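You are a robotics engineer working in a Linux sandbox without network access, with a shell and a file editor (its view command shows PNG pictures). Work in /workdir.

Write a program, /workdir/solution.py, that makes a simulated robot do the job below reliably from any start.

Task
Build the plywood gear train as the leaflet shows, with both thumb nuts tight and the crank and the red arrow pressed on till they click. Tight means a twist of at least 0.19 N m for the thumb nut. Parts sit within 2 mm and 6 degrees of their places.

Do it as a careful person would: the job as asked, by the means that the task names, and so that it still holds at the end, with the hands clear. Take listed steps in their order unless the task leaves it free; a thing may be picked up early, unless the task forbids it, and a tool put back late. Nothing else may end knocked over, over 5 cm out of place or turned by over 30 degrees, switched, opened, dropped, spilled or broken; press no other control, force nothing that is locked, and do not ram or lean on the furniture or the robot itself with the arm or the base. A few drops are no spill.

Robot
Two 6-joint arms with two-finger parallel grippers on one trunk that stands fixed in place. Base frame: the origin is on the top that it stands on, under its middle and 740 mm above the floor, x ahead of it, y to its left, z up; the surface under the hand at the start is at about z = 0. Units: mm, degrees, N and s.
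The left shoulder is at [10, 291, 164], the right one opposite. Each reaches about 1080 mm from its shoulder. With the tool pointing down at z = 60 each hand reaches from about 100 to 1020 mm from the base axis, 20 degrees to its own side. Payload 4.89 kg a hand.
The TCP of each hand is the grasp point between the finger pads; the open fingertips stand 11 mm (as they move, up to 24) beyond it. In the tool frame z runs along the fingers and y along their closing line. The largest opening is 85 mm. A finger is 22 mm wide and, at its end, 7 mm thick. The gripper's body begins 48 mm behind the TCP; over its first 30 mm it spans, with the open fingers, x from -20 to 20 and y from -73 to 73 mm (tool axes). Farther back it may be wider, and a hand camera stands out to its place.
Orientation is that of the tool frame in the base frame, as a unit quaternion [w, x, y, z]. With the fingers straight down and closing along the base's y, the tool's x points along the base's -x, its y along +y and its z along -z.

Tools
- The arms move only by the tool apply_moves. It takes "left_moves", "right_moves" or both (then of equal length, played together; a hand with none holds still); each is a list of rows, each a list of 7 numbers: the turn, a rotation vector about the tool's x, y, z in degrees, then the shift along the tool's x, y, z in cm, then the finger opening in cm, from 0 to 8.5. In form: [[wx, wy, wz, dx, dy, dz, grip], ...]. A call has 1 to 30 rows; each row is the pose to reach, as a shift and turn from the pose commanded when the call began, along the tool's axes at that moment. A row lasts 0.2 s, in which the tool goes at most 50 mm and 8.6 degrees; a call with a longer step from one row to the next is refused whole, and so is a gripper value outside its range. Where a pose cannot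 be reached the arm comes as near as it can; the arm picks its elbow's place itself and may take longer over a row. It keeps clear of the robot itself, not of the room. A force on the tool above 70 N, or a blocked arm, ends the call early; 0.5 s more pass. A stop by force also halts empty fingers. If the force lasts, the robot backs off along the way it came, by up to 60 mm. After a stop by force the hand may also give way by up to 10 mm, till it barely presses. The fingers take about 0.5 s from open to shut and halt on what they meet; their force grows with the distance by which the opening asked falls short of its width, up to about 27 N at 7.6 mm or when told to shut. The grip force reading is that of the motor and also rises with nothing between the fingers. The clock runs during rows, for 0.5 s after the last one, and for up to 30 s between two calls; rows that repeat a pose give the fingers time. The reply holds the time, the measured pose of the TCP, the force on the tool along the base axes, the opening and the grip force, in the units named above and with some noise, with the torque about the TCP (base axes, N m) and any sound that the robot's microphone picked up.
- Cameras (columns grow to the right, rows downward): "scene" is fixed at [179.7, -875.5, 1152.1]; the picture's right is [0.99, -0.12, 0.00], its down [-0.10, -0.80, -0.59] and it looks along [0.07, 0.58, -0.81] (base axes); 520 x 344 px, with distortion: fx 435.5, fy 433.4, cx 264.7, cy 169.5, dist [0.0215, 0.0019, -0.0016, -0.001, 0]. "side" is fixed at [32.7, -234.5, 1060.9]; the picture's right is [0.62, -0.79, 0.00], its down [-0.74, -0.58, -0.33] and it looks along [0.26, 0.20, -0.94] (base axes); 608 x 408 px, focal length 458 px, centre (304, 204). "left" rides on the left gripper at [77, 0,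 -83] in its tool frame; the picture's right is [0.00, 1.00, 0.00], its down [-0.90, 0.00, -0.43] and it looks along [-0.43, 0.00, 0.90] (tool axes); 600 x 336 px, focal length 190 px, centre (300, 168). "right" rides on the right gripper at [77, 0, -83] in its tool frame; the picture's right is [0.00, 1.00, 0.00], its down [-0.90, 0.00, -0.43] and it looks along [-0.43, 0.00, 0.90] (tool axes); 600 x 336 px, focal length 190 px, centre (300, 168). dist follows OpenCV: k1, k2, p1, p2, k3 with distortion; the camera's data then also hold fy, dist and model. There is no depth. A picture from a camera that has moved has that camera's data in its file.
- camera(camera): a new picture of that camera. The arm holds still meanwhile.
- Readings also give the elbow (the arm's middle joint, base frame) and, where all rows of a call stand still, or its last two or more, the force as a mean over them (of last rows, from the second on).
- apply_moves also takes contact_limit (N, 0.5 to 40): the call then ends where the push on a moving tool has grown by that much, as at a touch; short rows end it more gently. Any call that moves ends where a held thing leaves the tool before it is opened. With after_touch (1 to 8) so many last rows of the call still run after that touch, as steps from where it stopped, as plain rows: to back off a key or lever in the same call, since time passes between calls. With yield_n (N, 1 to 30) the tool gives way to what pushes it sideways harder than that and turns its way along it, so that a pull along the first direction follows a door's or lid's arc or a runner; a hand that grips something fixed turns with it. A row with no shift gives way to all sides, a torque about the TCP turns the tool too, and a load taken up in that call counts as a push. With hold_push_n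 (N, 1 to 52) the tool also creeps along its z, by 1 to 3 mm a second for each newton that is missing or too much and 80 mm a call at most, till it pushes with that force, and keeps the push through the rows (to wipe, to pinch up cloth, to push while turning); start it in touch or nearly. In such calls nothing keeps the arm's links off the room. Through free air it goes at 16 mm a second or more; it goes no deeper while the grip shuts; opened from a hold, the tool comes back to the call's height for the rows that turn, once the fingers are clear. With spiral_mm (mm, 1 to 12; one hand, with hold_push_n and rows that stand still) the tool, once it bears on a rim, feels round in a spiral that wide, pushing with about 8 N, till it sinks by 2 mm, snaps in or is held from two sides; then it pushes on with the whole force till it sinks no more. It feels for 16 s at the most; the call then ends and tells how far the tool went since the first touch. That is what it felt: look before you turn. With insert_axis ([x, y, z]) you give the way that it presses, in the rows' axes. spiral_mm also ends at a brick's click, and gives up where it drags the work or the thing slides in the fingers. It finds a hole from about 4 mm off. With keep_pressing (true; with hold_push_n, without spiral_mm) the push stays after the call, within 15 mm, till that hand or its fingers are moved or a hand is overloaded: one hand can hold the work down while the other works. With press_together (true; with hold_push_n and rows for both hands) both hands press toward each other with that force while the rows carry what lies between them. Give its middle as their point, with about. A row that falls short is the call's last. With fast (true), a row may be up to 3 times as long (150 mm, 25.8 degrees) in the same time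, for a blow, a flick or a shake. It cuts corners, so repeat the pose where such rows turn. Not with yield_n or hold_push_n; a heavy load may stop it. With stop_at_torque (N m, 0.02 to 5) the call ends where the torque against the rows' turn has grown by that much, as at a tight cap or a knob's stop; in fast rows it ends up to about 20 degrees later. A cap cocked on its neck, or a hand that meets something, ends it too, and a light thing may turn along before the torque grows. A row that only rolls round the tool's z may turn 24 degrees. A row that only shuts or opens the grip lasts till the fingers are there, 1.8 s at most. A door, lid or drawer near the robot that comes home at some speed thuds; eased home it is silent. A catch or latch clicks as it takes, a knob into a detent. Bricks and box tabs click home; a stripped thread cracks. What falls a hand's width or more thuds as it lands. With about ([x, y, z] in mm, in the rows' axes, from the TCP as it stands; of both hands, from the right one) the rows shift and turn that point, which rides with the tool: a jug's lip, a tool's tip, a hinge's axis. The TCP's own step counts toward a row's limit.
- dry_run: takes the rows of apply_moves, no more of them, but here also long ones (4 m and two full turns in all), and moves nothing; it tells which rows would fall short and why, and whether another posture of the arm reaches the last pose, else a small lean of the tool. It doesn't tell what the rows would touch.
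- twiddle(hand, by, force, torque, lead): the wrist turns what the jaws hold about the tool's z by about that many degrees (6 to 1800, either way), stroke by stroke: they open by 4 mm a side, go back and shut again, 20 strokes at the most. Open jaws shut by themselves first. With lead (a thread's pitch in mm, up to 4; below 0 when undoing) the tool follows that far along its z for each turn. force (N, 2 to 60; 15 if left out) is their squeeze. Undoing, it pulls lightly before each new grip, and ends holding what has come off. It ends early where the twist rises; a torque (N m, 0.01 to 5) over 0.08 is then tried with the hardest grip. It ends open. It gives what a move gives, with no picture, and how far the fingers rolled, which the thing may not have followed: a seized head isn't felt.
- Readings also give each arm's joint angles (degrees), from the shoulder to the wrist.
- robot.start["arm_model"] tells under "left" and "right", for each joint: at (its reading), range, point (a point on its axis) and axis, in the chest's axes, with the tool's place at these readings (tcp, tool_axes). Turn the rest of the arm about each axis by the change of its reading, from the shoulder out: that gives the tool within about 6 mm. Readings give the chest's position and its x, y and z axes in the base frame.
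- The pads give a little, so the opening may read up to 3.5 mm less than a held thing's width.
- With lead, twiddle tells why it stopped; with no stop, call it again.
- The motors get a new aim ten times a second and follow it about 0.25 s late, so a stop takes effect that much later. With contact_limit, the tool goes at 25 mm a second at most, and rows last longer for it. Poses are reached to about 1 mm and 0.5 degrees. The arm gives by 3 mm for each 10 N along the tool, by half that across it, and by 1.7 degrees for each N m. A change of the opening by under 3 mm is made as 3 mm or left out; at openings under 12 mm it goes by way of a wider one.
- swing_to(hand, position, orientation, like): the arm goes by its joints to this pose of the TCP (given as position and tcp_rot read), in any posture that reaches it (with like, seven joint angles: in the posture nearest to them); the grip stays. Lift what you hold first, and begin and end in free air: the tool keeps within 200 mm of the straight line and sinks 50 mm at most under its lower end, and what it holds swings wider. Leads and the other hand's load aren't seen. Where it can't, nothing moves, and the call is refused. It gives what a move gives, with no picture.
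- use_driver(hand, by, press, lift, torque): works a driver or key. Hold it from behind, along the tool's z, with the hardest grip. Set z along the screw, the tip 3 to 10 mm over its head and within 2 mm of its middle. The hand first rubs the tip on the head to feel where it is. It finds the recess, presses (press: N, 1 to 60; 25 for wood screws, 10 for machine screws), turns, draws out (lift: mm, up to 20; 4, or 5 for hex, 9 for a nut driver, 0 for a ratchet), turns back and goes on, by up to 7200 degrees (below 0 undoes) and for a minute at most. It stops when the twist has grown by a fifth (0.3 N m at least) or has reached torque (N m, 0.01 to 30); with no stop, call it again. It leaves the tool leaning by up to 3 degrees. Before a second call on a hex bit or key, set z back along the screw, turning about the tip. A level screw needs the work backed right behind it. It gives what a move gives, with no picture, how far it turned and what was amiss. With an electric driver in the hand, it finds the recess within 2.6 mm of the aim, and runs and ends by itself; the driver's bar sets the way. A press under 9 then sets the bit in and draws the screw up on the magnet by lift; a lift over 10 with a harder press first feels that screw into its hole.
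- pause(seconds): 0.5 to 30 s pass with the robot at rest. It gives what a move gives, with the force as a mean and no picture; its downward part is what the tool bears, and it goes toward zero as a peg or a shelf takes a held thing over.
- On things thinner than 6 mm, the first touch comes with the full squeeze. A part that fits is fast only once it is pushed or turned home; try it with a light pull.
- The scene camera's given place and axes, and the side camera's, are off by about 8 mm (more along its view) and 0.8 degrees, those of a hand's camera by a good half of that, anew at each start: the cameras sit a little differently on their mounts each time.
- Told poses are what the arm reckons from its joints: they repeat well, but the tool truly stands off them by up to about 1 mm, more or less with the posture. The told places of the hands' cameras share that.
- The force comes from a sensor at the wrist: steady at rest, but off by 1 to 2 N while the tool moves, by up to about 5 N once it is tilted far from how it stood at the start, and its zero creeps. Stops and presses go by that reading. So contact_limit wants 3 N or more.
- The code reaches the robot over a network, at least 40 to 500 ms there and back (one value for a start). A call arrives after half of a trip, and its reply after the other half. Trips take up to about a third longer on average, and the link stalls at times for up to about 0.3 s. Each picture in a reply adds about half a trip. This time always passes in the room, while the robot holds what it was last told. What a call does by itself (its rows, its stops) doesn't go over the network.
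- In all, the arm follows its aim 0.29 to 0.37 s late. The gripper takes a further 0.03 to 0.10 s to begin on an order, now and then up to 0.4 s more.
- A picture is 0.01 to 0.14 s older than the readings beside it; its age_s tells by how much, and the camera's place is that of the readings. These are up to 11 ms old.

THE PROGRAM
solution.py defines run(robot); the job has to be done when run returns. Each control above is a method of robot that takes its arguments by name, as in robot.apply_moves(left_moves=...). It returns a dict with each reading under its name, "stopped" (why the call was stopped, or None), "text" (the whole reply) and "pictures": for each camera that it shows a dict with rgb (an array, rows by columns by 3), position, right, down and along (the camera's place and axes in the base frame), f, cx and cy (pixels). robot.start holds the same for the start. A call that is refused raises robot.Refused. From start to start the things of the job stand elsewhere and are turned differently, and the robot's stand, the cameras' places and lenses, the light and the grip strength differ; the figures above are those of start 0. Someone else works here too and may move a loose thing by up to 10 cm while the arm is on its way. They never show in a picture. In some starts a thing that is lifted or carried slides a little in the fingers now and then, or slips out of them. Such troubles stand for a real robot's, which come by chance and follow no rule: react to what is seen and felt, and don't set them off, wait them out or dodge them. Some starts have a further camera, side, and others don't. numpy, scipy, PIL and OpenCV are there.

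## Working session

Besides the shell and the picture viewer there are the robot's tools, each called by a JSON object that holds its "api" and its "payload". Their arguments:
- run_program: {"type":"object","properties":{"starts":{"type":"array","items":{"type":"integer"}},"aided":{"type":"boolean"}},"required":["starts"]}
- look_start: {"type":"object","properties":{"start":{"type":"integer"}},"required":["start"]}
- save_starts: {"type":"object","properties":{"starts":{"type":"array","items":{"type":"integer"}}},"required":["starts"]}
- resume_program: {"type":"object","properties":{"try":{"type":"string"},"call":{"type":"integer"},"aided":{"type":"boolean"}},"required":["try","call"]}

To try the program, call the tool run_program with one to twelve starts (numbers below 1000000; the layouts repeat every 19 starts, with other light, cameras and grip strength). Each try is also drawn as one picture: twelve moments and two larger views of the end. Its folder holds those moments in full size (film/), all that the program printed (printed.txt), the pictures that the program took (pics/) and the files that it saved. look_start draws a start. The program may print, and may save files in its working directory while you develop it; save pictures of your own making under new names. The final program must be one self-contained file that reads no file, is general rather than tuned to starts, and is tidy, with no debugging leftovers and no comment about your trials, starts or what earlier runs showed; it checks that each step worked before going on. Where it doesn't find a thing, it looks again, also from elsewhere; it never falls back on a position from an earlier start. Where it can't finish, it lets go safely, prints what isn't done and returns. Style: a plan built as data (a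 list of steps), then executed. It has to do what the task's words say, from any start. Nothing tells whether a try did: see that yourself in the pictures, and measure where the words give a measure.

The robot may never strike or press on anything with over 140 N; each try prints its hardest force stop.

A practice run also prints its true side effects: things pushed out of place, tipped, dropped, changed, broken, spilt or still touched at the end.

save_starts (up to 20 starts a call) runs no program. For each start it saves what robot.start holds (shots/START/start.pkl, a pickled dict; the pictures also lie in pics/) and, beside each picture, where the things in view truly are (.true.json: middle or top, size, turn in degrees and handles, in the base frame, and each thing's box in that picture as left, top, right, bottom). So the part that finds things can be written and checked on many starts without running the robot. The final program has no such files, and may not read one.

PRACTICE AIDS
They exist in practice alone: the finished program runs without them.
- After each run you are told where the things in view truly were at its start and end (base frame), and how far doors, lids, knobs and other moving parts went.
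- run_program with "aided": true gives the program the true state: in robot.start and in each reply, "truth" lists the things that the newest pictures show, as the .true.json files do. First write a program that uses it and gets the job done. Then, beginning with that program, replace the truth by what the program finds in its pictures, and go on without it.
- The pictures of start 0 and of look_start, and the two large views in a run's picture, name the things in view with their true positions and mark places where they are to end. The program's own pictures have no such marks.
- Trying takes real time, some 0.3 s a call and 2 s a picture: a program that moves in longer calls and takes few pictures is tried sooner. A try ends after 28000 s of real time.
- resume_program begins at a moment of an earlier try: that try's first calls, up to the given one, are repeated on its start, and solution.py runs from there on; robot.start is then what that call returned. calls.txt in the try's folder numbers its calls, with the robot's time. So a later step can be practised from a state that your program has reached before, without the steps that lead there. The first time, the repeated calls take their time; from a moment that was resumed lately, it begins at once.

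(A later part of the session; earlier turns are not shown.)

```bash
cd /workdir; cat src/d_vision2.py
```

```text
# ----------------------------------------------------------------------------
# Searching: colour tells where to look, and many poses are tried there.
# ----------------------------------------------------------------------------

TABLE = (90, 560, -700, 760)        # where things are looked for: x and y from and to,
WIDER = (30, 720, -760, 800)        # and where one may have rolled
BACK = (380, 610, -400, 500)        # where the leaflet is looked for
PLAIN = 0.62                        # how sure a find is that needs no rival
BOARDS = (BRIDGE_BOARD, GEAR_BOARD)


def rotations(vectors):
    return Rotation.from_rotvec(vectors, degrees=True).as_matrix()


class Search:
    """A search in some pictures among known things. It covers the table, the boards and the things beneath."""

    def __init__(self, views, known, beneath=()):
        self.views = views
        self.beneath = beneath
        self.solids, self.floors = [], []
        self.open = {view: view.open_pixels([]) for view in views}
        self.random = np.random.default_rng(0)
        for thing in known:
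            self.add(thing)

    def add(self, thing):
        """What a known thing covers in the pictures is left out from now on, unless it is searched on."""
        solids, searched = thing.solids(), thing.kind in BOARDS or thing in self.beneath
        floors = solids[:1] if thing.kind in (BASE, *BOARDS) else solids if searched else []
        self.floors += [(thing.kind, solid) for solid in floors]
        if thing.kind not in BOARDS:
            self.solids += solids
            for view, solid in itertools.product(self.views, solids[len(floors) if searched else 0:]):
                corners = apply(inverse(view.camera) @ solid.pose, solid.corners(1.0))
                if corners[:, 2].max() > 30:
                    corners[:, 2] = np.maximum(corners[:, 2], 30)
                    cv2.fillConvexPoly(self.open[view], cv2.convexHull(view.pixels(corners).round().astype("i4")), 0)

    def floor(self, kind, points):
        """The height at which the kind would rest at the points."""
        heights = np.zeros(points.shape[:-1])
        for owner, solid in self.floors:
            local = np.abs((points[..., :2] - solid.pose[:2, 3]) @ solid.pose[:2, :2])
            beyond = np.linalg.norm(local, axis=-1) - solid.half[0] if solid.round else (local - solid.half[:2]).max(-1)
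            top = CRADLE_TOP if (kind, owner) == (BRIDGE, BRIDGE_BOARD) else solid.top
            heights = np.maximum(heights, top * (beyond < -2.5))
        return heights

    def resting(self, kind, turns, anchors, places):
        """Poses with these turns, with the anchor points over these places, let down onto the table."""
        poses = np.tile(np.eye(4), (len(turns), 1, 1))
        poses[:, :3, :3] = turns
        poses[:, :2, 3] = places - (turns @ anchors[..., None])[:, :2, 0]
        if not kind.yaws:
            hull = kind.hull @ turns.transpose(0, 2, 1) + poses[:, None, :3, 3]
            poses[:, 2, 3] = (self.floor(kind, hull) - hull[..., 2]).max(1)
        return poses

    def settled(self, kind, pose):
        """The nearest pose in which the kind rests level."""
        return self.resting(kind, levelled(pose)[None, :3, :3], kind.middle, apply(pose, kind.middle)[:2])[0]

    def seeds(self, kind, patch, area):
        """Places in the area that look like the patch, the likeliest first."""
        colour, size = patch.colour, patch.size
        step = max(2.5, size / 12)
        grid = np.dstack(np.meshgrid(np.arange(*area[:2], step), np.arange(*area[2:], step), 0.0))
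        grid[..., 2] = self.floor(kind, grid) + patch.height
        total, weight = 0, 0.02
        for view in self.views:
            pixels = view.project(grid)
            seen = sample(self.open[view], pixels) * (250 / np.linalg.norm(grid - view.camera[:3, 3], axis=2)) ** 3
            total, weight = total + seen * sample(view.paint(colour), pixels), weight + seen
        middle, around = (cv2.GaussianBlur(total / weight, (0, 0), k * size / step) for k in (0.4, 1.2))
        response = middle - around
        peaks = (response > 0.07) & (response >= cv2.dilate(response, np.ones((1 + int(2 * size / step),) * 2)))
        peaks &= response > 0.25 * response.max()
        return grid[peaks][np.argsort(-response[peaks])][:10]

    def best_views(self, kind, place, count):
        """The views that show most of the kind at that place."""
        ring = place + np.column_stack([circle(0.7 * kind.radius, corners=12), np.zeros(12)])
        worth = {view: sample(self.open[view], view.project(ring)[None]).mean() ** 2
                 / (norm(view.camera[:3, 3] - place) + kind.radius) for view in self.views}
        ranked = sorted(self.views, key=worth.get, reverse=True)[:count]
        return [view for view in ranked if worth[view] > 0.4 * worth[ranked[0]]]

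    def scores(self, kind, poses, views):
        """How much of the right colours and edges each pose covers."""
        shape, total = kind.shape, np.zeros(len(poses))
        for view in views:
            local = inverse(view.camera) @ poses
            turns, origins = local[:, :3, :3].transpose(0, 2, 1), local[:, None, :3, 3]
            eyes = -(origins @ local[:, :3, :3])[:, 0]
            for colour, spots in shape.spots.items():
                pixels = view.pixels(spots[:, :3] @ turns + origins)
                worth = (sample(view.paint(colour), pixels) - 0.4) * sample(self.open[view], pixels)
                area = np.maximum(cosines(eyes, spots[:, :3], spots[:, 3:6]), 0) * spots[:, 6]
                total += 2 * (worth * area).sum(1) / spots[:, 6].sum() / len(shape.spots)
            points, along, lengths = shape.outline(eyes, 1 + len(shape.edges) // 130 * 2)
            points = points @ turns + origins
            pixels = view.pixels(points)
            along = (view.pixels(points + along @ turns) - pixels) * points[..., 2:] / view.f
            sector = np.round(np.arctan2(along[..., 1], along[..., 0]) * 8 / np.pi).astype(int) % 8
            column, row = np.moveaxis(np.clip(pixels + 0.5, 0, view.size - 1).astype(int), 2, 0)
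            worth = (view.edge_maps()[sector, row, column] - 0.3) * sample(self.open[view], pixels)
            total += 2 * (worth * lengths * np.linalg.norm(along, axis=2)).sum(1) / shape.edges[:, 12].sum()
        return total / len(views)

    def climb(self, kind, patch, turns, seed, views, tilting, keep=10, brood=20):
        """Starts from each turn at the seed and improves the best poses by trial. Returns them, the best first."""
        anchor, size = patch.points.mean(0), patch.size
        anchors = anchor + (self.random.choice(patch.points, len(turns)) - anchor) * self.random.random((len(turns), 1))
        poses = self.resting(kind, turns, anchors, seed[:2])
        poses = poses[np.argsort(-self.scores(kind, poses, views))[:keep]]
        for scale in (1, 0.8, 0.6, 0.4, 0.3, 0.2, 0.12, 0.07):
            young = np.repeat(poses, brood, 0)
            steps = self.random.normal(0, scale, (len(young), 5)) * (np.arange(len(young)) % brood > 0)[:, None]
            turns = rotations(steps[:, 2:] * (tilting, tilting, 1) * min(13, 700 / kind.radius)) @ young[:, :3, :3]
            places = (young[:, :3, :3] @ anchor + young[:, :3, 3])[:, :2] + steps[:, :2] * (2 + 0.2 * size)
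            young = self.resting(kind, turns, anchor, places)
            scores = self.scores(kind, young, views).reshape(-1, brood)
            poses = young[scores.argmax(1) + brood * np.arange(len(scores))]
        return poses[np.argsort(-scores.max(1))]

    def sureness(self, kind, pose, views, support):
        """How sure a fitted pose is. Enough of the kind has to be in sight and to have the right colours."""
        facing, seen, agreeing = 1e-6, 1e-6, 0
        for view, (colour, spots) in itertools.product(views, kind.shape.spots.items()):
            eye = apply(inverse(pose), view.camera[:3, 3])
            area = np.maximum(cosines(eye[None], spots[:, :3], spots[:, 3:6]), 0) * spots[:, 6]
            pixels = view.project(apply(pose, spots[:, :3]))[None]
            in_sight = area * sample(self.open[view], pixels)
            facing, seen = facing + area.sum(), seen + in_sight.sum()
            agreeing += (in_sight * sample(view.paint(colour), pixels)).sum()
        likeness = ramp(seen / facing, 0.1, 0.5) * ramp(agreeing / seen, 0.15, 0.45)
        return likeness * (support + 0.3 * self.scores(kind, pose[None], views)[0]) - 0.03 * (off_level(pose) > 4)

    def polish(self, kind, pose, views):
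        """Fits a pose to the edges, level if it is nearly so. Returns it and how sure it is."""
        widths = FROM_AFAR if kind.radius > 100 else (2.5, 2, 1.5, 1, 1)
        if off_level(pose) > 4:
            pose, support = fit(kind, pose, views, self.solids, LYING, widths)
        if off_level(pose) <= 4:
            pose, support = fit(kind, self.settled(kind, pose), views, self.solids, FLAT, widths)
        return pose, self.sureness(kind, pose, views, support)

    def spun(self, kind, pose, views):
        """The pose turned about its axis to where it fits best."""
        if kind is LEAFLET or not kind.period:
            return pose
        spins = pose @ np.array([turn(angle * Z) for angle in np.arange(0, kind.period, 2.0)])
        return spins[self.scores(kind, spins, views).argmax()]

    def examine(self, kind, patch, seed):
        """The pose that fits best at the seed, and how sure it is."""
        large = kind.radius > 100
        views = self.best_views(kind, seed, 4 if large else 3)
        if not views:
            return None, 0.0
        upright = rotations(np.outer(np.linspace(*kind.yaws or (0, 360), 900 if large else 180), Z))
        starts = [(upright, False)]
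        if not kind.yaws:
            starts.append((Rotation.random(700, self.random).as_matrix(), True))
            if not kind.reversible:
                starts.append((upright @ rotations([180, 0, 0]), False))
        found = []
        for turns, tilting in starts:
            poses = self.climb(kind, patch, turns, seed, views, tilting, keep=12 if tilting else 6)
            for pose in poses[:3 if tilting or large else 1]:
                found.append(self.polish(kind, self.spun(kind, pose, views), views))
        return max(found, key=lambda result: result[1])

    def may_stand(self, kind, pose, area):
        """The large things stand on the bare mat and in their area; the wall beyond it is as pale as they are."""
        return not kind.yaws or (pose[0, 3] < area[1] and not self.floor(kind, pose[None, :3, 3]).any())

    def find(self, kind, area=TABLE):
        """The likeliest thing of the kind in the area, or None, and how sure that is."""
        best, surest = None, 0.0
        for patch, seed in ((patch, seed) for patch in kind.patches for seed in self.seeds(kind, patch, area)):
            pose, sure = self.examine(kind, patch, seed)
            if sure > surest and self.may_stand(kind, pose, area):
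                best, surest = Thing(kind, pose), sure
            if sure > PLAIN and kind.radius < 100:
                break
        return best, surest

    def hanging(self, kind, seat, top):
        """The pose that fits best on the pin through the seat, upright or cocked, and how sure it is."""
        found, count = [], 2500
        for tilt in (0.5, min(8, 250 / kind.radius)):
            spins = np.outer(self.random.uniform(0, 360 * (kind.radius < 100), count), Z)
            poses = np.tile(seat, (count, 1, 1))
            poses[:, :3, :3] = rotations(self.random.normal(0, tilt, (count, 3))) @ rotations(spins) @ seat[:3, :3]
            poses[:, 2, 3] = self.random.uniform(seat[2, 3], top, count)
            for start in poses[np.argsort(-self.scores(kind, poses, self.views))[:8]]:
                pose, support = fit(kind, start, self.views, self.solids, (1, 1, 4, tilt, tilt, 8))
                found.append((pose, self.sureness(kind, pose, self.views, support)))
        return max(found, key=lambda result: result[1])
```

```bash
cd /workdir; cat src/e_rig.py src/f_bench.py
```

```text
# ----------------------------------------------------------------------------
# Moving the arms among the known things.
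# ----------------------------------------------------------------------------

CRUISE = 125.0      # on longer ways, all of the hand and its load stays above this
NO_LOAD = np.zeros((0, 4))
MAST = [cylinder(56, 0, 90), box(-110, 74, -27, 27, 88, 108), box(-300, 25, -25, 25, 100, 1000)]


class Trouble(Exception):
    """Something did not go as planned."""


def straight(start, goal, step=4.0):
    """Poses on the straight way from one pose to another, without the first."""
    way, twist = goal[:3, 3] - start[:3, 3], turn_of(inverse(start) @ goal)
    count = max(1, math.ceil(max(norm(way) / step, norm(twist) / 2.5)))
    return np.array([shift(way * k / count) @ start @ turn(twist * k / count) for k in range(1, count + 1)])


def creeping(*corners):
    """Poses in short steps through the corners that are given."""
    corners = [corner for corner in corners if corner is not None]
    return np.vstack([straight(a, b, 3.2) for a, b in zip(corners, corners[1:])])


def spaced(start, poses, stride):
    """As few of the poses as make rows of at most that stride."""
    rows, last, previous = [], start, None
    for pose in poses:
        step = inverse(last) @ pose
        if previous is not None and (norm(step[:3, 3]) > stride or norm(turn_of(step)) > 8.2):
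            rows.append(previous)
            last = previous
        previous = pose
    return rows + [previous]


def rows_for(arm, poses):
    """One row for each pose. Rows count from the arm's last aim, which its readings only scatter round."""
    return {arm.name + "_moves": [[*map(float, turn_of(step)), *map(float, step[:3, 3] / 10), arm.grip / 10]
                                  for step in inverse(arm.aim) @ poses]}


class Rig:
    """The robot, and what is known of the table."""

    def __init__(self, robot):
        self.robot = robot
        self.arms = [Arm(name, robot.start) for name in ("left", "right")]
        self.things = []
        self.walls = []
        self.snaps = 0

    def other(self, arm):
        return self.arms[arm is self.arms[0]]

    def solids(self, *but):
        feet = [cylinder(70, 0, 235, *arm.root[:2]) for arm in self.arms]
        loose = [solid for thing in self.things if thing not in but for solid in thing.solids()]
        return MAST + feet + self.walls + loose

    def call(self, control, **arguments):
        try:
            reply = getattr(self.robot, control)(**arguments)
        except self.robot.Refused as refusal:
            raise Trouble(f"the robot refused a move: {refusal}")
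        self.snaps += any(sound in str(reply.get("heard")) for sound in ("snap", "click"))
        for arm in self.arms:
            arm.read(reply)
            if arm.load and arm.opening < max(arm.span - 6, 1.2):
                part, arm.load, arm.aim = arm.load, None, arm.pose
                self.let_fall(part, arm.pose @ arm.hold)
                raise Trouble(f"the {part.kind.name} slipped out of the fingers")
        return reply

    def let_fall(self, part, pose):
        """Takes a part to lie on what is beneath that pose."""
        way = straight(pose, shift(0, 0, -pose[2, 3] - part.kind.radius) @ pose, 1.0)
        part.pose = way[np.argmax(solid_gaps(placed(way, part.kind.balls), self.solids(part)) < 0)]

    def in_reach(self, arm, poses):
        """Whether the robot itself finds that it can go through the poses."""
        with contextlib.suppress(self.robot.Refused):
            return "fall short" not in self.robot.dry_run(**rows_for(arm, poses[-30:]))["text"]
        return True

    def play(self, arm, poses, **options):
        """Moves through the poses, till something stops the hand."""
        for first in range(0, len(poses), 30):
            goals = np.array(poses[first:first + 30])
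            reply = self.call("apply_moves", **rows_for(arm, goals), **options)
            aim = goals[-1]
            if reply["stopped"]:
                line = np.vstack([straight(a, b, 0.1) for a, b in zip([arm.aim, *goals], goals)])
                aim = line[np.linalg.norm(line[:, :3, 3] - arm.pose[:3, 3], axis=1).argmin()]
            miss = inverse(aim) @ arm.pose
            lost = "hold_push_n" in options or norm(miss[:3, 3]) > 2.5 or norm(turn_of(miss)) > 2
            trust = 1 if lost else 0.4 if options else 0.15
            arm.aim = rigid(aim @ nudge(trust * np.r_[miss[:3, 3], turn_of(miss)]))
            arm.caution += 4 * ("robot's body" in reply["text"])
            if reply["stopped"] or "out of reach" in reply["text"]:
                break
        return reply

    def follow(self, arm, poses, stride=44.0):
        """Moves through free air. Returns whether the hand got to the last pose."""
        reply = self.play(arm, spaced(arm.aim, poses, stride))
        if reply["stopped"]:
            raise Trouble(f"the {arm.name} hand met something on its way")
        miss = inverse(arm.pose) @ poses[-1]
        return norm(miss[:3, 3]) < 8 and norm(turn_of(miss)) < 3

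    def glide(self, arm, goal, stride=25.0, via=None):
        if not self.follow(arm, creeping(arm.aim, via, goal), stride):
            raise Trouble(f"the {arm.name} hand did not arrive")

    def feel(self, arm, goal, limit, via=None):
        """Goes slowly toward the goal. Returns whether it met something on the way."""
        met = bool(self.play(arm, creeping(arm.aim, via, goal), contact_limit=limit)["stopped"])
        if not met and norm(arm.pose[:3, 3] - goal[:3, 3]) > 6:
            raise Trouble(f"the {arm.name} hand did not arrive")
        return met

    def set_grip(self, arm, opening):
        arm.grip = float(np.clip(opening, 0, OPEN))
        self.play(arm, [arm.aim])

    def gaps(self, arm, poses, opening, solids, load=NO_LOAD, daring=0, moving=False):
        """For each pose, the room around the hand and its load; below zero where the arm can't take it."""
        gaps = solid_gaps(placed(poses, np.vstack([hand_balls(opening), load])), solids)
        return np.where(arm.reaches(poses, load, self.other(arm), solids, daring, moving), gaps, -1000.0)

    def routes(self, arm, goal, load):
        """Ways to the goal, the shortest first: straight; up, over and down; by the arm's front, turning there;
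        and the same at some distance from the arm's foot."""
        ends = np.array([arm.pose, goal])
        start, end = arm.wrist_coordinates(ends)
        hanging = np.vstack([hand_balls(arm.opening)[:56], load])[:, :3]
        lowest = min(apply(pose, hanging)[:, 2].min() for pose in ends)
        cruise = CRUISE + TOOL_LENGTH + np.linalg.norm(hanging, axis=1)[hanging[:, 2] > 0].max()
        if lowest > CRUISE or norm(goal[:2, 3] - arm.pose[:2, 3]) < 90:
            yield self.sweep(arm, [start, end], False)
        options = itertools.product((0, 350, 420), (False, True), (0, 60, 130, 210), (False, True))
        for least, detour, rise, curved in options:
            height, above = max(start[2], end[2], cruise) + rise, []
            for place in (start, end):
                away = place[:2] - arm.root[:2]
                above.append(np.r_[arm.root[:2] + unit(away) * max(norm(away), least), height, place[3:]])
            turning = [np.r_[arm.front[:2], place[2:]] for place in above if detour]
            yield self.sweep(arm, [start, above[0], *turning, above[1], end], curved)

    @staticmethod
    def sweep(arm, corners, curved):
        """Tool poses along wrist coordinates; a curved way keeps its distance from the arm's foot."""
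        way = []
        for a, b in zip(corners, corners[1:]):
            share = np.linspace(0, 1, 2 + int(norm(b[:3] - a[:3]) / 11 + np.abs(b[3:] - a[3:]).sum() / 2))[1:, None]
            leg = a + (b - a) * share
            if curved:
                p, q = (complex(*(place[:2] - arm.root[:2])) for place in (a, b))
                arc = p * (q / p) ** share[:, 0]
                leg[:, :2] = arm.root[:2] + np.column_stack([arc.real, arc.imag])
            way.append(leg)
        return arm.poses_at(np.vstack(way))

    def route(self, arm, goal):
        """A clear way to the goal, or None."""
        load = placed(arm.hold[None], arm.load.kind.balls)[0] if arm.load else NO_LOAD
        solids = self.solids(arm.load)
        here, there = self.gaps(arm, np.array([arm.pose, goal]), arm.opening, solids, load, moving=True)
        if there < 0:
            return None
        for way in self.routes(arm, goal, load):
            gaps = self.gaps(arm, way, arm.opening, solids, load, moving=True)
            gone, left = (np.linalg.norm(way[:, :3, 3] - pose[:3, 3], axis=1) for pose in (arm.pose, goal))
            needed = np.minimum(15, np.minimum(np.where(gone < 130, here, 15), np.where(left < 130, there, 15)) - 1)
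            if (gaps >= needed).all() and gaps[-1] >= 0:
                return way
        return None

    def go(self, arm, goal):
        """Travels to the goal if there is a clear way. Returns whether the hand got there."""
        for _ in range(3):
            way = self.route(arm, goal)
            if way is None:
                break
            if self.follow(arm, way):
                return True
        return False


# ----------------------------------------------------------------------------
# Finding the things on the table and keeping track of them.
# ----------------------------------------------------------------------------

KIT = (BRIDGE, OUTPUT_GEAR, DOUBLE_GEAR, DOUBLE_GEAR, PINION, ARROW, CRANK,
       NUT, NUT, SLEEVE, SLEEVE, SHORT_SPACER, TALL_SPACER)
FOUND = 0.3         # how sure a find has to be at the first try,
LIKELY = 0.5        # and how sure to need no second look
STILL_THERE = 0.33  # the share of the base's edges that has to be where it is expected
FAIR_FIT = 0.24     # the share of a part's edges that has to fit for it to be seen,
GOOD_FIT = 0.38     # the share that leaves no doubt of its pose,
MARGIN = 0.07       # and how many more have to fit for another pose than the one expected
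CLOSE = 190.0       # how far the camera is from a thing that it studies
LEANS = (0, 10, -10, 20, -20, 30, -30)
STEEP_LAST = (-20, -10, 0, 10, 20, 30)


def around(place, reach):
    return place[0] - reach, place[0] + reach, place[1] - reach, place[1] + reach


def room_walls(left, leaflet):
    """The wall on the left, and the one behind the leaflet with its window sill."""
    return [box(-500, 900, left, left + 50, 0, 1500), box(leaflet.pose[0, 3] + 150, 1000, -1200, 1200, 0, 1500)]


def read_square(gear, views, solids, reach=90):
    """A gear looks alike from tooth to tooth; its square tells which tooth is which. Returns its pose,
    turned by that much at the most."""
    teeth = reach // TOOTH[gear.kind]
    spins = [gear.pose @ turn(tooth * TOOTH[gear.kind] * Z) for tooth in range(-teeth, teeth + 1)]
    up, spread = shift(0, 0, gear.kind.height - SQUARE.height), (0.5, 0.5, 0.3, 0.01, 0.01, 0.01)
    supports = [fit(SQUARE, pose @ up, views, solids, spread, (1.5, 1, 0.7))[1] for pose in spins]
    return spins[int(np.argmax(supports))] if max(supports) > 0.12 else gear.pose


def best_fit(kind, starts, views, solids, *options):
    """The best fit from the starts. Where that is poor, the part may have turned about its axis."""
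    def best(spins):
        fits = (fit(kind, start @ turn(spin * Z), views, solids, *options) for spin in spins for start in starts)
        return max(fits, key=lambda result: result[1])

    pose, support = best([0])
    if support < GOOD_FIT and kind in (*GEARS, ARROW, CRANK):
        spun, better = best([-5, 5, -10, 10, -15, 15, -20, 20])
        if better > support + MARGIN:
            return read_square(Thing(kind, spun), views, solids, 36) if kind in TOOTH else spun, better
    return pose, support


class Bench(Rig):
    """The robot with its eyes."""

    def __init__(self, robot):
        super().__init__(robot)
        self.base, self.base_lost = None, False
        self.left = self.arms[0].root[1] + 170
        self.fitted = {}
        self.failed = []    # tool poses in which a grasp did not work
        self.enough = FOUND     # how sure a find has to be now
        self.ranges = itertools.cycle((250, 330, 200))

    def picture(self, arm):
        self.call("pause", seconds=0.5)
        return View(self.robot.camera(camera=arm.name)["pictures"][arm.name], arm, self.other(arm))

    def park(self, arm):
        if norm(arm.pose[:3, 3] - arm.home[:3, 3]) > 10 and not self.go(arm, arm.home):
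            raise Trouble(f"there is no clear way back for the {arm.name} hand")

    def look_at(self, arm, target, distance, swing=0, leans=LEANS, slack=180):
        """A picture of the target with the camera swung round the hand by about that much, or None."""
        side = arm.facing + swing
        options = sorted(itertools.product(leans, range(-slack, slack + 1, 30)),
                         key=lambda option: leans.index(option[0]) + abs(option[1]) / 45)
        poses = np.array([pointing_down((0, 0, 0), side + more, lean) for lean, more in options])
        poses[:, :3, 3] = target - (poses @ arm.mount @ np.r_[unit((0, -0.2, 1)) * distance, 1])[:, :3]
        for pose in poses[self.gaps(arm, poses, arm.opening, self.solids(arm.load)) > 15][:12]:
            if self.go(arm, pose):
                return self.picture(arm)
        return None

    def overview(self, x):
        """A picture from high up by each hand."""
        waiting = list(self.arms)
        for arm in self.arms * 2:
            if arm in waiting and self.go(arm, pointing_down((x, arm.front[1], 340), 180)):
                waiting.remove(arm)
        return [self.picture(arm) for arm in self.arms]

    def find_base(self):
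        """Finds the base, the leaflet behind it and the wall on the left."""
        for arm in self.arms:
            self.glide(arm, shift(0, 0, max(0, 340 - arm.pose[2, 3])) @ arm.pose, 44)
        self.walls = [box(400, 800, -900, 900, 0, 280)]
        views = []
        for x in (330, 400, 260):
            views += self.overview(x)
            for view in views[:2]:
                view.arm.cast = colour_cast(view)
            search = Search(views, [])
            self.base, sure = search.find(BASE)
            if sure > 0.4:
                search.add(self.base)
                leaflet, sure = search.find(LEAFLET, BACK)
                if sure > 0.4:
                    self.things = [self.base, leaflet]
                    self.left = left_edge(views) or self.left
                    self.walls = room_walls(self.left, leaflet)
                    self.arms[0].home[1, 3] = min(self.arms[0].home[1, 3], self.left - 210)
                    return views
        raise Trouble("the base and the leaflet are not to be seen")

    def scan(self, arm, distance=280):
        """Pictures of the arm's half of the table."""
        self.park(self.other(arm))
        places = ((210, 160), (400, 160), (400, 330), (400, 500), (210, 500), (210, 330))
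        views = [self.look_at(arm, (x, self.left - 690 + y * arm.side, 10), distance,
                              -90 * arm.side - arm.facing, (10, 0, 20, -10)) for x, y in places]
        return [view for view in views if view]

    def circle_base(self, arm, distance):
        """Pictures of the base from four sides."""
        self.park(self.other(arm))
        target, sides = self.base.pose[:3, 3] + PLATE_TOP * Z, (90, 180, 270, 0)
        views = [self.look_at(arm, target, distance, side * arm.side - arm.facing, slack=30) for side in sides]
        return [view for view in views if view]

    def survey(self):
        """Finds how the cameras sit on the hands, and where everything is."""
        for distance in (230, 200, 260):
            far, close, views = self.find_base(), [], []
            for arm in self.arms:
                close += self.circle_base(arm, distance)
                views += self.scan(arm)
            self.base.pose, support = calibrate(self.arms, self.base.pose, close, far[-2:])
            if support > 0.3:
                for leaflet in self.loose(LEAFLET):
                    leaflet.pose, _ = fit(LEAFLET, leaflet.pose, far, (), FLAT, FROM_AFAR)
                self.take_stock(far + close + views)
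                return self.turn_cradle()
        raise Trouble("the cameras show the base too poorly")

    def take_stock(self, views, area=TABLE):
        """Finds the boards, and in the area the parts that are not yet fitted."""
        self.things = [thing for thing in self.things if thing.kind not in KIT] + list(self.fitted.values())
        search = Search(views, self.things)
        boards = sorted((kind for kind in BOARDS if not self.loose(kind)), key=lambda kind: -search.find(kind)[1])
        for kind in (*boards, *KIT):
            thing, sure = search.find(kind, area) if self.missing(kind) else (None, 0)
            if sure > self.enough:
                search.add(thing)
                self.things.append(thing)

    def turn_cradle(self):
        """The bridge plate lies on the side of its board that has the cradle."""
        for board, bridge in itertools.product(self.loose(BRIDGE_BOARD), self.loose(BRIDGE)):
            if apply(inverse(board.pose), bridge.middle)[1] < 0:
                board.pose = board.pose @ turn(180 * Z)

    def loose(self, kind):
        return [thing for thing in self.things if thing.kind is kind and thing not in self.fitted.values()]

    def missing(self, kind):
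        return sum(thing.kind is kind for thing in self.things) < (*BOARDS, *KIT).count(kind)

    def others(self, thing):
        return [other for other in self.things if other is not thing and other not in (arm.load for arm in self.arms)]

    def on_base(self, part):
        return self.base.solids()[0].distance(part.middle * (1, 1, 0)) < 0

    def spot(self, thing, views, reach):
        """Looks for the thing in the pictures, that far round its place: on the table, else on the base, else on
        what is built there. Returns how sure the find is; among the base's many edges it counts for less."""
        built = [part for part in self.fitted.values() if part.kind is not thing.kind]
        best, surest = thing.pose, 0.0
        for beneath in ([], [self.base], [self.base, *built])[:2 + bool(built)]:
            search, doubt = Search(views, self.others(thing), beneath), 0.12 * bool(beneath)
            pose, sure = search.polish(thing.kind, thing.pose, views)
            if sure < PLAIN:
                found, surer = search.find(thing.kind, around(thing.middle, reach))
                if surer > sure + 0.03:
                    pose, sure = found.pose, surer
            if sure - doubt > surest:
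                best, surest = pose, sure - doubt
            if surest > LIKELY:
                break
        if surest > self.enough:
            thing.pose = best
        return surest

    def nearest_arm(self, place):
        return self.arms_by_distance(place)[0]

    def arms_by_distance(self, place):
        return self.arms[::-1] if place[1] < 0 else self.arms

    def look_round(self, arm, target, distance=120):
        """Close pictures of the target from three sides."""
        self.park(self.other(arm))
        views = []
        for swing in (0, 70, 70):
            tries = (self.look_at(arm, target, distance + more, swing, STEEP_LAST) for more in (0, 50, 110))
            views += itertools.islice(filter(None, tries), 1)
        return views

    def study(self, thing):
        """Looks closely at a loose thing, and all round if it is gone. Returns the pictures that show it."""
        views, swings = [], [120, 120, 0]
        distance, swing = CLOSE, 0
        for _ in range(7):
            before = thing.middle
            arm = self.nearest_arm(before)
            self.park(self.other(arm))
            view = self.look_at(arm, before, distance + thing.kind.radius / 2, swing, STEEP_LAST if views else LEANS)
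            views += [view] if view else []
            sure = self.spot(thing, views, 140) if view else 0
            if sure > self.enough and distance == CLOSE and norm(thing.middle - before) < 30:
                views = self.walk_round(arm, thing, view, sure)
                if views:
                    return views
                break
            if sure < self.enough and not swings:
                break
            distance, swing = (CLOSE, 0) if sure > self.enough else (300, swings.pop())
        self.things.remove(thing)
        raise Trouble(f"the {thing.kind.name} is no longer where it was")

    def walk_round(self, arm, thing, first, sure):
        """Looks from other sides too where a find is in doubt, lies askew, or has a square or a collar to be read.
        Returns the pictures; none if they tell against the find."""
        kind = thing.kind
        plain = sure > LIKELY and off_level(thing.pose) < 4 and not self.on_base(thing) and not self.failed
        views = [first]
        if not plain or kind in (*TOOTH, NUT):
            target = apply(thing.pose, (kind.height - 8) * Z) if kind in TOOTH and plain else thing.middle
            views += self.look_round(arm, target, max(120, 1.6 * kind.radius))
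        if not plain and self.spot(thing, views, 40) < 0.8 * self.enough:
            return []
        solids, level = self.solids(thing), off_level(thing.pose) < 4
        starts = [thing.pose, *(thing.pose @ change for change in LOOKALIKES.get(kind, ()))]
        fits = [fit(kind, start, views, solids, FLAT if level else FREE, (2, 1.5, 1, 1)) for start in starts]
        thing.pose, _ = max(fits, key=lambda result: result[1])
        if self.on_base(thing):
            thing.pose, _ = fit(kind, thing.pose, views, solids, FREE, (2, 1.5, 1, 1))
        if kind in TOOTH:
            thing.pose = read_square(thing, views, solids)
        return views

    def hunt(self, kind):
        """The loose things of the kind; where one is missing, the whole table and the base are searched again."""
        if self.missing(kind):
            distance = next(self.ranges)
            views = [view for arm in self.arms for view in self.scan(arm, distance)]
            views += self.circle_base(self.nearest_arm(self.base.middle), distance - 30)
            self.take_stock(views, WIDER)
            stray = Thing(kind, self.base.pose)
            if self.missing(kind) and self.spot(stray, views, 180) > self.enough:
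                self.things.append(stray)
        if not self.loose(kind):
            raise Trouble(f"no {kind.name} is to be seen")
        return self.loose(kind)

    def refit_base(self, view):
        """Fits the base anew and moves the parts on it along. Returns whether it is seen in its place.
        Its long edges also fit where it is off lengthwise, so other places along it are tried too."""
        level = flat(*self.base.pose[:2, 3], 0, yaw_of(self.base.pose))
        fits = [fit(BASE, level @ shift(x, 0, 0), [view], self.solids(self.base), FLAT, (5, 3, 2, 1.5, 1, 1))
                for x in (0, -5, 5, -10, 10)]
        pose, support = max(fits, key=lambda result: result[1] + 0.06 * (result is fits[0]))
        if support > STILL_THERE:
            self.move_base(pose)
        return support > STILL_THERE

    def check_base(self, views):
        """Gives up the try unless one of the pictures shows the base in its place."""
        self.base_lost = not any(map(self.refit_base, reversed(views)))
        if self.base_lost:
            raise Trouble("the base is not to be seen in its place")

    def find_base_again(self):
        views = self.circle_base(self.nearest_arm(self.base.middle), next(self.ranges) + 60)
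        known = [thing for thing in self.others(self.base) if thing not in self.fitted.values()]
        base, sure = Search(views, known).find(BASE, around(self.base.middle, 160))
        if sure > FOUND:
            self.move_base(base.pose)
        self.check_base(views)

    def move_base(self, pose):
        change = pose @ inverse(self.base.pose)
        for thing in (self.base, *self.fitted.values()):
            thing.pose = rigid(change @ thing.pose)
```

```bash
cd /workdir; cat src/h_skills.py src/i_plan.py
```

```text
# ----------------------------------------------------------------------------
# Taking parts and fitting them.
# ----------------------------------------------------------------------------

TRIES = 8
HOVER = 108.0               # a load stays above this until the base has been seen again
TOUCH = 6.0                 # N
PUSHES = (14, 26, 38, 52)   # N, one after the other till a hub clicks
TIGHT = 0.27                # N m
ASKEW = 3.0                 # the arrow and the crank may point off by less than this
HANGING = 0.4               # how sure a find on a pin has to be
DOWN = 2.5                  # a part that is seen higher above its seat is not down
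THREAD = 1.0                # mm a turn
WIGGLES = (1.5, -1.5, 3, -3, 4.5, -4.5, 7, -7, 10)  # turns that are tried where teeth stand on teeth
IN_HAND = (3, 1, 0.3, 0.3, 1, 3)                    # how far a load may lie off in the fingers,
SLID = (5, 1, 2, 0.5, 8, 3)                         # how far if it has slid (with z along the camera's ray),
ON_PIN = (0.4, 0.4, 5, 0.5, 0.5, 5)                 # and how far a part on its pin


@dataclass(eq=False)
class Step:
    """A part and its seat."""
    kind: Kind
    where: str
    x: float                    # along the base
    z: float                    # the height of the part's underside
    entry: float                # the height at which it meets its pin
    driver: float = None        # the axle whose gear it meshes with or sits on
    fasten: object = None       # what is done once it has slid down
    proud: float = 0.0          # how far above its seat it stands till then
    rocking: tuple = ()         # turns to both sides, which leave the drive pinion in the middle of the train's play

    def __str__(self):
        return f"the {self.kind.name} {self.where}"


class Handler(Planner):
    """Takes parts, sees how they lie in the hand, and sets them down."""

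    def way_in(self, part, move):
        """The pose from which the hand can go straight to the part, or None. Beside the arm's foot,
        the way along the tool's own axis may be in reach where the usual, steeper one is not."""
        arm, tool, solids = move.arm, part.pose @ move.grasp, self.solids(part)
        usual, flatter = backed(tool, APPROACH - 10, self.on_base(part)), tool @ shift(0, 0, -45)
        if self.in_reach(arm, creeping(arm.aim, usual, tool)):
            return usual
        way = creeping(arm.aim, flatter, tool)
        hand = placed(way, hand_balls(move.opening))
        load = placed(way[:-2] @ inverse(move.grasp), part.kind.balls)
        clear = solid_gaps(hand, solids + part.solids()).min() > SPARE / 2 and solid_gaps(load, solids).min() > 0
        return flatter if clear and not self.on_base(part) and self.in_reach(arm, way) else None

    def seize(self, part, move, views):
        """Brings the hand to the part, with a last look on the way, and shuts it.
        Returns False, with nothing touched, where the hand can't get there."""
        arm, kind, upward = move.arm, part.kind, self.on_base(part)
        self.park(self.other(arm))
        self.set_grip(arm, move.opening)
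        self.failed.append(part.pose @ move.grasp)      # till it has worked
        if not self.go(arm, backed(part.pose @ move.grasp, APPROACH, upward)):
            return False
        view, solids = self.picture(arm), self.solids(part)
        pose, support = fit(kind, part.pose, [view], solids, FLAT)
        if support > 0.2 and norm(apply(pose, kind.middle) - part.middle) < 3.5:
            spread = FLAT if off_level(part.pose) < 4 else FREE
            part.pose, _ = fit(kind, pose, [view, view, *views], solids, spread, (1.5, 1, 1))
        elif len(self.failed) < 3:
            raise Trouble(f"the {kind.name} seems to have moved")
        tool, move.via = part.pose @ move.grasp, self.way_in(part, move)
        if move.via is None:
            self.barred.append(self.failed.pop())
            return False
        self.feel(arm, tool, TOUCH, move.via)
        if norm(arm.pose[:3, 3] - tool[:3, 3]) < 3:
            self.set_grip(arm, 0)
        if arm.grip or not -4.5 < arm.opening - move.width < 2.5:
            self.set_grip(arm, move.opening)
            self.glide(arm, backed(tool, APPROACH, upward), via=move.via)
            raise Trouble(f"the fingers did not close on the {kind.name} as they should")
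        self.failed.pop()
        arm.load, arm.origin, arm.span = part, part.pose, move.width
        arm.hold = inverse(arm.pose) @ part.pose
        arm.hold[1, 3] = inverse(move.grasp)[1, 3]
        return True

    def take(self, part, seat, views):
        """Lifts the part by the best grasp that the hand can get to. Returns the move that it belongs to."""
        for _ in range(12):
            move = self.choose_move(part, seat)
            if self.seize(part, move, views):
                self.glide(move.arm, backed(part.pose @ move.grasp, APPROACH, self.on_base(part)), via=move.via)
                return move
        raise Trouble(f"there is no clear way to the {part.kind.name}")

    def see_load(self, view):
        """Finds how the load lies in the hand. Returns how well that fits."""
        arm = view.arm
        kind, expected = arm.load.kind, view.tool @ arm.hold
        axes = view.tool @ shift(apply(arm.hold, kind.middle))
        pose, support = fit(kind, expected, [view], (), IN_HAND, axes=axes)
        axes = axes @ turn(aligning(Z, (apply(arm.hold, kind.middle) - arm.mount[:3, 3]) * (1, 0, 1)))
        slides = [axes @ nudge([across, 0, 0, 0, pitch, 0]) @ inverse(axes) @ expected
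                  for across, pitch in itertools.product((0, -3.5, 3.5, -7, 7), (0, -8, 8))]
        slid, better = best_fit(kind, slides, [view], (), SLID, (3, 2, 1.5, 1, 1, 1), axes)
        if better > support + MARGIN:
            pose, support = slid, better
        arm.load.pose, arm.hold = pose, inverse(view.tool) @ pose
        return support

    def release(self, arm):
        part, arm.load = arm.load, None
        part.pose = arm.pose @ arm.hold
        self.set_grip(arm, arm.span + RELEASE)

    def rise(self, arm):
        """Draws the hand straight up, also from a push; where the arm's foot is in the way, along its own axis."""
        if not self.follow(arm, straight(arm.aim, backed(arm.aim, APPROACH, True)), 25):
            self.follow(arm, straight(arm.aim, arm.aim @ shift(0, 0, -45)), 25)

    def carry(self, arm, tool, above):
        """Brings the load to that far above a pose of the tool."""
        if not self.go(arm, backed(tool, above, True)):
            self.barred.append(tool)
            raise Trouble(f"there is no clear way for the {arm.load.kind.name}")

    def set_down(self, arm, goal):
        self.carry(arm, goal @ inverse(arm.hold), APPROACH)
        self.see_load(self.picture(arm))
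        tool = goal @ inverse(arm.hold)
        self.feel(arm, backed(tool, -3, True), 4, backed(tool, APPROACH - 10, True))
        self.release(arm)
        self.rise(arm)

    def recover(self):
        """Gets the hands clear, and puts a load back where it was taken."""
        for arm in self.arms:
            for _ in range(2):
                with contextlib.suppress(Trouble):
                    if arm.load in self.fitted.values():
                        self.release(arm)
                    if arm.pose[2, 3] < 160:
                        self.rise(arm)
                    if arm.load:
                        self.set_down(arm, arm.origin)
                    break


class Builder(Handler):
    """Fits parts on the base."""

    def __init__(self, robot):
        super().__init__(robot)
        self.done = set()
        self.tries = collections.Counter()

    def gear_on(self, axle):
        return next(part for step, part in self.fitted.items() if step.x == axle and step.kind in GEARS)

    def seat(self, step, driven=True):
        """Where the step's part belongs, turned to suit the gear that drives it."""
        spin = 0.0
        if driven and step.driver is not None:
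            spin = yaw_of(self.gear_on(step.driver).pose) - yaw_of(self.base.pose)
            spin = -wrap(spin, 36) / RATIO if step.kind in GEARS else wrap(spin, 90)
        return self.base.pose @ flat(step.x, 0, step.z, spin)

    def over(self, arm, step, twin, z):
        """The tool's pose with the load over its seat at that height."""
        return shift(0, 0, z - step.z) @ self.seat(step) @ twin @ inverse(arm.hold)

    @staticmethod
    def height(kind, pose):
        """How high the underside of an upright part is."""
        return apply(pose, kind.middle)[2] - kind.middle[2]

    def read_shaft(self, gear):
        """Finds how a fitted gear and its square are turned."""
        views = self.look_round(self.nearest_arm(gear.middle), apply(gear.pose, (gear.kind.height - 8) * Z))
        self.check_base(views)
        self.refit_spin(gear, views, np.arange(-0.5, 0.5, 0.25) * TOOTH[gear.kind])
        gear.pose = read_square(gear, views, self.solids(gear))

    def refit_spin(self, gear, views, spins=(0,)):
        """Fits how a part on its axle is turned, starting from each of the spins. Returns whether it is seen."""
        fits = [fit(gear.kind, gear.pose @ turn(spin * Z), views, self.solids(gear), (0.3, 0.3, 0.3, 0.01, 0.01, 5))
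                for spin in spins]
        pose, support = max(fits, key=lambda result: result[1])
        if support > FAIR_FIT:
            gear.pose = gear.pose @ turn(wrap(yaw_of(pose) - yaw_of(gear.pose)) * Z)
        return support > FAIR_FIT

    def line_up(self, arm, step):
        """Sees how the load, the base and the driving gear stand."""
        view = self.picture(arm)
        if self.see_load(view) < 0.15:
            raise Trouble(f"the {step.kind.name} has turned in the fingers")
        self.check_base([view])
        if step.driver is not None:
            self.refit_spin(self.gear_on(step.driver), [view])

    def bring_over(self, arm, step, twin):
        """Brings the load to just above its pin."""
        self.carry(arm, self.over(arm, step, twin, step.z), HOVER - step.z)
        self.line_up(arm, step)
        self.feel(arm, self.over(arm, step, twin, step.entry + 7), 4, self.over(arm, step, twin, HOVER - 3))
        self.line_up(arm, step)

    def lower(self, arm, step, tool):
        """Slides the load down from that pose of the tool. It feels for the pin where the load bears
        on a rim, and turns a gear a little where it stands on teeth."""
        rest, wiggles, spirals = step.z + step.proud, [0, *WIGGLES], 3
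        while True:
            way = max(0, self.height(step.kind, tool @ arm.hold) - rest + 1)
            self.feel(arm, backed(tool, -way, True), TOUCH + 2, tool)
            above = self.height(step.kind, arm.pose @ arm.hold) - rest
            if above < 1.8:
                return
            if step.kind in GEARS and step.driver is not None and 3.5 < above < 8.5 and len(wiggles) > 1:
                self.feel(arm, backed(arm.aim, 2, True), TOUCH)
                tool = about((arm.aim @ arm.hold)[:3, 3], (wiggles[1] - wiggles.pop(0)) * Z) @ arm.aim
            elif spirals:
                self.play(arm, [arm.aim] * 3, hold_push_n=8, spiral_mm=4, insert_axis=(-arm.pose[2, :3]).tolist())
                tool, spirals = arm.aim, spirals - 1
            elif above < min(6, step.entry - rest - 4):
                return
            else:
                raise Trouble(f"the {step.kind.name} does not go down")

    def straighten(self, arm, step, twin):
        """Turns the load on its pin to lie as the leaflet shows. The gear that drives it turns along."""
        pose, gear = arm.aim @ arm.hold, self.gear_on(step.driver)
        spin = wrap(yaw_of(self.seat(step, False) @ twin) - yaw_of(pose))
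        start = backed(arm.aim, 0.3, True)
        for beyond in (*step.rocking, 0):
            self.feel(arm, about(pose[:3, 3], (spin + beyond) * Z) @ start, TOUCH)
        gear.pose = gear.pose @ turn(spin * (-RATIO if step.kind in GEARS else 1) * Z)

    def find_on_pin(self, step, part, views, least=FAIR_FIT):
        """Finds a part on its pin. Returns how far above its seat it is, or None if it is not seen there."""
        if not views:
            return None
        self.refit_base(views[-1])
        kind, seat, upright = part.kind, self.seat(step), levelled(part.pose)
        starts = [shift(apply(seat, kind.middle + above * Z) - apply(upright, kind.middle)) @ upright
                  for above in np.arange(0, min(step.entry - step.z, 26), 3.2)]
        pose, support = best_fit(kind, starts, views, self.solids(part), ON_PIN)
        above = self.height(kind, pose) - step.z
        if support < least or above < -2.2 or norm((apply(pose, kind.middle) - apply(seat, kind.middle))[:2]) > 2:
            return None
        part.pose = pose
        return above

    def look_at_pin(self, step):
        target = apply(self.seat(step), step.kind.middle)
        return self.look_round(self.nearest_arm(target), target, max(130, 1.6 * step.kind.radius))

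    def slide_on(self, arm, step, twin):
        """Puts the load on its pin, lets go and sees that it is down; if need be, from all sides."""
        part = arm.load
        self.lower(arm, step, self.over(arm, step, twin, step.entry + 4))
        if step.driver is not None:
            self.straighten(arm, step, twin)
        self.release(arm)
        above = self.find_on_pin(step, part, [self.picture(arm)], GOOD_FIT if step.kind in GEARS else FAIR_FIT)
        self.rise(arm)
        if above is None or above > step.proud + DOWN:
            above = self.find_on_pin(step, part, self.look_at_pin(step))
        if above is None or above > step.proud + DOWN:
            raise Trouble(f"the {step.kind.name} is not down on its seat")
        self.fitted[step] = part

    def locate(self, step):
        """The part for the step and pictures that show it. It may have been left or have fallen on its pin."""
        kind, seat = step.kind, self.seat(step)
        over = [part for part in self.loose(kind) if norm((part.pose - seat)[:2, 3]) < 8]
        views = self.look_at_pin(step) if over or self.missing(kind) else []
        if views:
            self.check_base(views)
            rest = [thing for thing in self.things if thing not in over]
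            pose, sure = Search(views, rest, rest).hanging(kind, self.seat(step), step.entry)
            if sure > HANGING:
                part = Thing(kind, pose)
                if kind in TOOTH:
                    part.pose = read_square(part, views, self.solids(*over))
                self.things = [*rest, part]
                return part, views
        part = min(self.hunt(kind), key=lambda thing: norm(thing.middle - seat[:3, 3]))
        return part, self.study(part)

    def put_on(self, step):
        """Brings a part to its seat, by way of the table where one grasp won't do. Returns the arm that did."""
        for _ in range(5):
            part, views = self.locate(step)
            seat = self.seat(step)
            move = self.take(part, seat, views)
            if move.direct:
                twin = inverse(seat) @ move.goal
                self.bring_over(move.arm, step, twin)
                self.snaps = 0
                self.slide_on(move.arm, step, twin)
                return move.arm
            self.set_down(move.arm, move.goal)
        raise Trouble(f"the {step.kind.name} can't be taken the right way")

    def stand_over(self, first, place, opening, sweep=0):
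        """Brings a hand upright above the place, with room to roll by that sweep; the first one if it can.
        Returns the arm and its tool's pose at the place."""
        solids = self.solids(*self.fitted.values())
        for least, arm in itertools.product((8, -KNUCKLE_SLACK), (first, self.other(first))):
            self.park(self.other(arm))
            for swing in sorted(range(-180, 180, 15), key=abs):
                tool = pointing_down(place, arm.facing + swing)
                rolled = tool @ np.array([turn(roll * Z) for roll in range(0, sweep + 1, 15)])
                gaps = self.gaps(arm, rolled, opening, solids)
                if gaps[0] > 8 and gaps.min() > least:
                    self.set_grip(arm, opening)
                    if self.go(arm, backed(tool, 45, True)):
                        return arm, tool
        raise Trouble("neither hand has room over the base")

    def twiddle(self, arm, **arguments):
        """Turns a nut stroke by stroke. Returns whether it got as tight as asked."""
        reply = self.call("twiddle", hand=arm.name, **arguments)
        arm.aim, arm.grip = arm.pose, arm.opening
        return "torque asked for" in reply["text"]

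    def screw_down(self, arm, step):
        """Runs the nut down its thread till it is tight. One that jams on the way is turned back a little."""
        nut, width = self.fitted[step], NUT.handles[0].width
        reach = (tip_reach(width) + 3) * Z
        arm, tool = self.stand_over(arm, apply(self.seat(step), reach), width + 13, 180)
        views = [self.picture(arm)]
        self.check_base(views)
        self.find_on_pin(step, nut, views)
        tool[:3, 3] = apply(self.seat(step), reach)
        if self.feel(arm, backed(tool, self.height(NUT, nut.pose) - step.z, True), TOUCH):
            raise Trouble("the fingers do not go round the thumb nut")
        for _ in range(7):
            left = arm.pose[2, 3] - tool[2, 3]
            tight = self.twiddle(arm, by=float(np.clip(360 * left / THREAD, 360, 1440)), torque=TIGHT,
                                 lead=THREAD if left > 0 else 0.05)
            if arm.opening < width - 3:
                del self.fitted[step]
                raise Trouble("the thumb nut is not between the fingers")
            if tight:
                seen = self.find_on_pin(step, nut, [self.picture(arm)])
                if (arm.pose[2, 3] - tool[2, 3] if seen is None else seen) < DOWN:
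                    return self.rise(arm)
                self.twiddle(arm, by=-180, lead=-THREAD)
                self.set_grip(arm, width + 13)
        raise Trouble("the thumb nut does not get tight")

    def press_home(self, arm, step):
        """Presses the hub with the shut fingertips till it clicks."""
        if not self.snaps:
            arm, tool = self.stand_over(arm, apply(self.seat(step), (ARROW.height + tip_reach(0)) * Z), 0)
            self.feel(arm, backed(tool, -2, True), TOUCH)
            if not self.snaps and abs(arm.pose[2, 3] - tool[2, 3] - step.proud) > 3:
                del self.fitted[step]
                raise Trouble(f"the fingertips do not meet the {step.kind.name} where it should be")
            for push in PUSHES:
                if not self.snaps:
                    self.play(arm, [arm.aim] * 8, hold_push_n=push)
            self.rise(arm)
        if not self.snaps:
            raise Trouble(f"the {step.kind.name} does not click")
        self.true_up()

    def true_up(self):
        """Sees to it that the arrow and the crank point as the leaflet shows. Either may turn the other."""
        pointers = [step for step in self.fitted if step.fasten is Builder.press_home]
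        for _ in range(4):
            if not sum(map(self.point, pointers)):
                return
        raise Trouble("the arrow and the crank do not point the same way")

    def point(self, step):
        """Looks where a part on a square points, and turns it if it is off. Returns whether it was."""
        part, views = self.fitted[step], self.look_at_pin(step)
        self.check_base(views)
        part.pose = seat = self.seat(step, False)
        if not self.refit_spin(part, views, range(-180, 180, 10)):
            raise Trouble(f"the {step.kind.name} is not to be seen on its square")
        if abs(wrap(yaw_of(part.pose) - yaw_of(seat))) < ASKEW:
            return False
        for arm in self.arms_by_distance(part.middle):
            move = self.direct_move(arm, part, seat)
            if move and self.seize(part, move, views):
                self.straighten(arm, step, np.eye(4))
                self.release(arm)
                self.rise(arm)
                break
        return True

    def find_fault(self, step):
        """A part may not go on because an earlier one stands too high. Looks at those that can still be lifted;
        the step of such a one counts as not done again. Returns whether there is one."""
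        if step in self.fitted or any(map(self.on_base, self.loose(step.kind))):
            return False
        for earlier in reversed(list(self.fitted)):
            if earlier.fasten:
                break
            above = self.find_on_pin(earlier, self.fitted[earlier], self.look_at_pin(earlier))
            if above is not None and above > DOWN:
                print(f"{earlier}: it stands too high")
                del self.fitted[earlier]
                self.done.remove(earlier)
                return True
            if earlier.kind is not SLEEVE:
                break
        return False

    def attempt(self, step, count):
        """Has a try at the step, after that many earlier ones."""
        self.enough, arm = FOUND * 0.9 ** max(0, count - 1), self.arms[count % 2]
        if self.base_lost:
            self.find_base_again()
        if count in (2, 5) and self.find_fault(step):
            return
        if step not in self.fitted:
            if step.fasten is Builder.press_home:
                self.read_shaft(self.gear_on(step.driver))
            arm = self.put_on(step)
        if step.fasten:
            step.fasten(self, arm, step)
        self.done.add(step)

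    def carry_out(self, step):
        """Works on a step of the plan till it is done, or till an earlier one turns out not to be."""
        self.failed, self.barred = [], []
        for arm in self.arms:
            arm.caution = CAUTION
        for count in range(self.tries[step], TRIES):
            self.tries[step] += 1
            try:
                return self.attempt(step, count)
            except Trouble as trouble:
                print(f"{step}: {trouble}")
                self.recover()
        raise Trouble(f"{step} went wrong {TRIES} times")


# ----------------------------------------------------------------------------
# The plan, in the leaflet's order.
# ----------------------------------------------------------------------------

SCREWED = {"fasten": Builder.screw_down, "proud": 5.8}
PRESSED = {"fasten": Builder.press_home, "proud": 1.2}
PLAN = [
    Step(SHORT_SPACER, "on the third axle", AXLES[2], WASHER_TOP, AXLE_TOPS[2]),
    Step(TALL_SPACER, "on the fourth axle", AXLES[3], WASHER_TOP, AXLE_TOPS[3]),
    Step(PINION, "on the first axle", AXLES[0], WASHER_TOP, AXLE_TOPS[0]),
    Step(DOUBLE_GEAR, "on the second axle", AXLES[1], WASHER_TOP, AXLE_TOPS[1], driver=AXLES[0]),
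    Step(DOUBLE_GEAR, "on the third axle", AXLES[2], WASHER_TOP + 9, AXLE_TOPS[2], driver=AXLES[1]),
    Step(OUTPUT_GEAR, "on the fourth axle", AXLES[3], WASHER_TOP + 18, AXLE_TOPS[3], driver=AXLES[2]),
    Step(SLEEVE, "on the first post", POSTS[0], PLATE_TOP, POST_TOP),
    Step(SLEEVE, "on the second post", POSTS[1], PLATE_TOP, POST_TOP),
    Step(BRIDGE, "on the sleeves", 0, BRIDGE_SEAT, SQUARE_TOP),
    Step(NUT, "tight on the first post", POSTS[0], NUT_SEAT, POST_TOP, **SCREWED),
    Step(NUT, "tight on the second post", POSTS[1], NUT_SEAT, POST_TOP, **SCREWED),
    Step(ARROW, "pressed on the output gear", AXLES[3], SHOULDER, SQUARE_TOP, driver=AXLES[3], **PRESSED,
         rocking=(6.5, -6.5)),
    Step(CRANK, "pressed on the drive pinion", AXLES[0], SHOULDER, SQUARE_TOP, driver=AXLES[0], **PRESSED),
]


def run(robot):
    builder, to_do = Builder(robot), PLAN
    try:
        builder.survey()
        while to_do:
            builder.carry_out(to_do[0])
            to_do = [step for step in PLAN if step not in builder.done]
        print("The gear train is built.")
    except Trouble as trouble:
        print(f"Stopped, because {trouble}. Not done: {'; '.join(map(str, to_do))}.")
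    builder.recover()
    for arm in builder.arms:
        with contextlib.suppress(Trouble):
            builder.park(arm)
```

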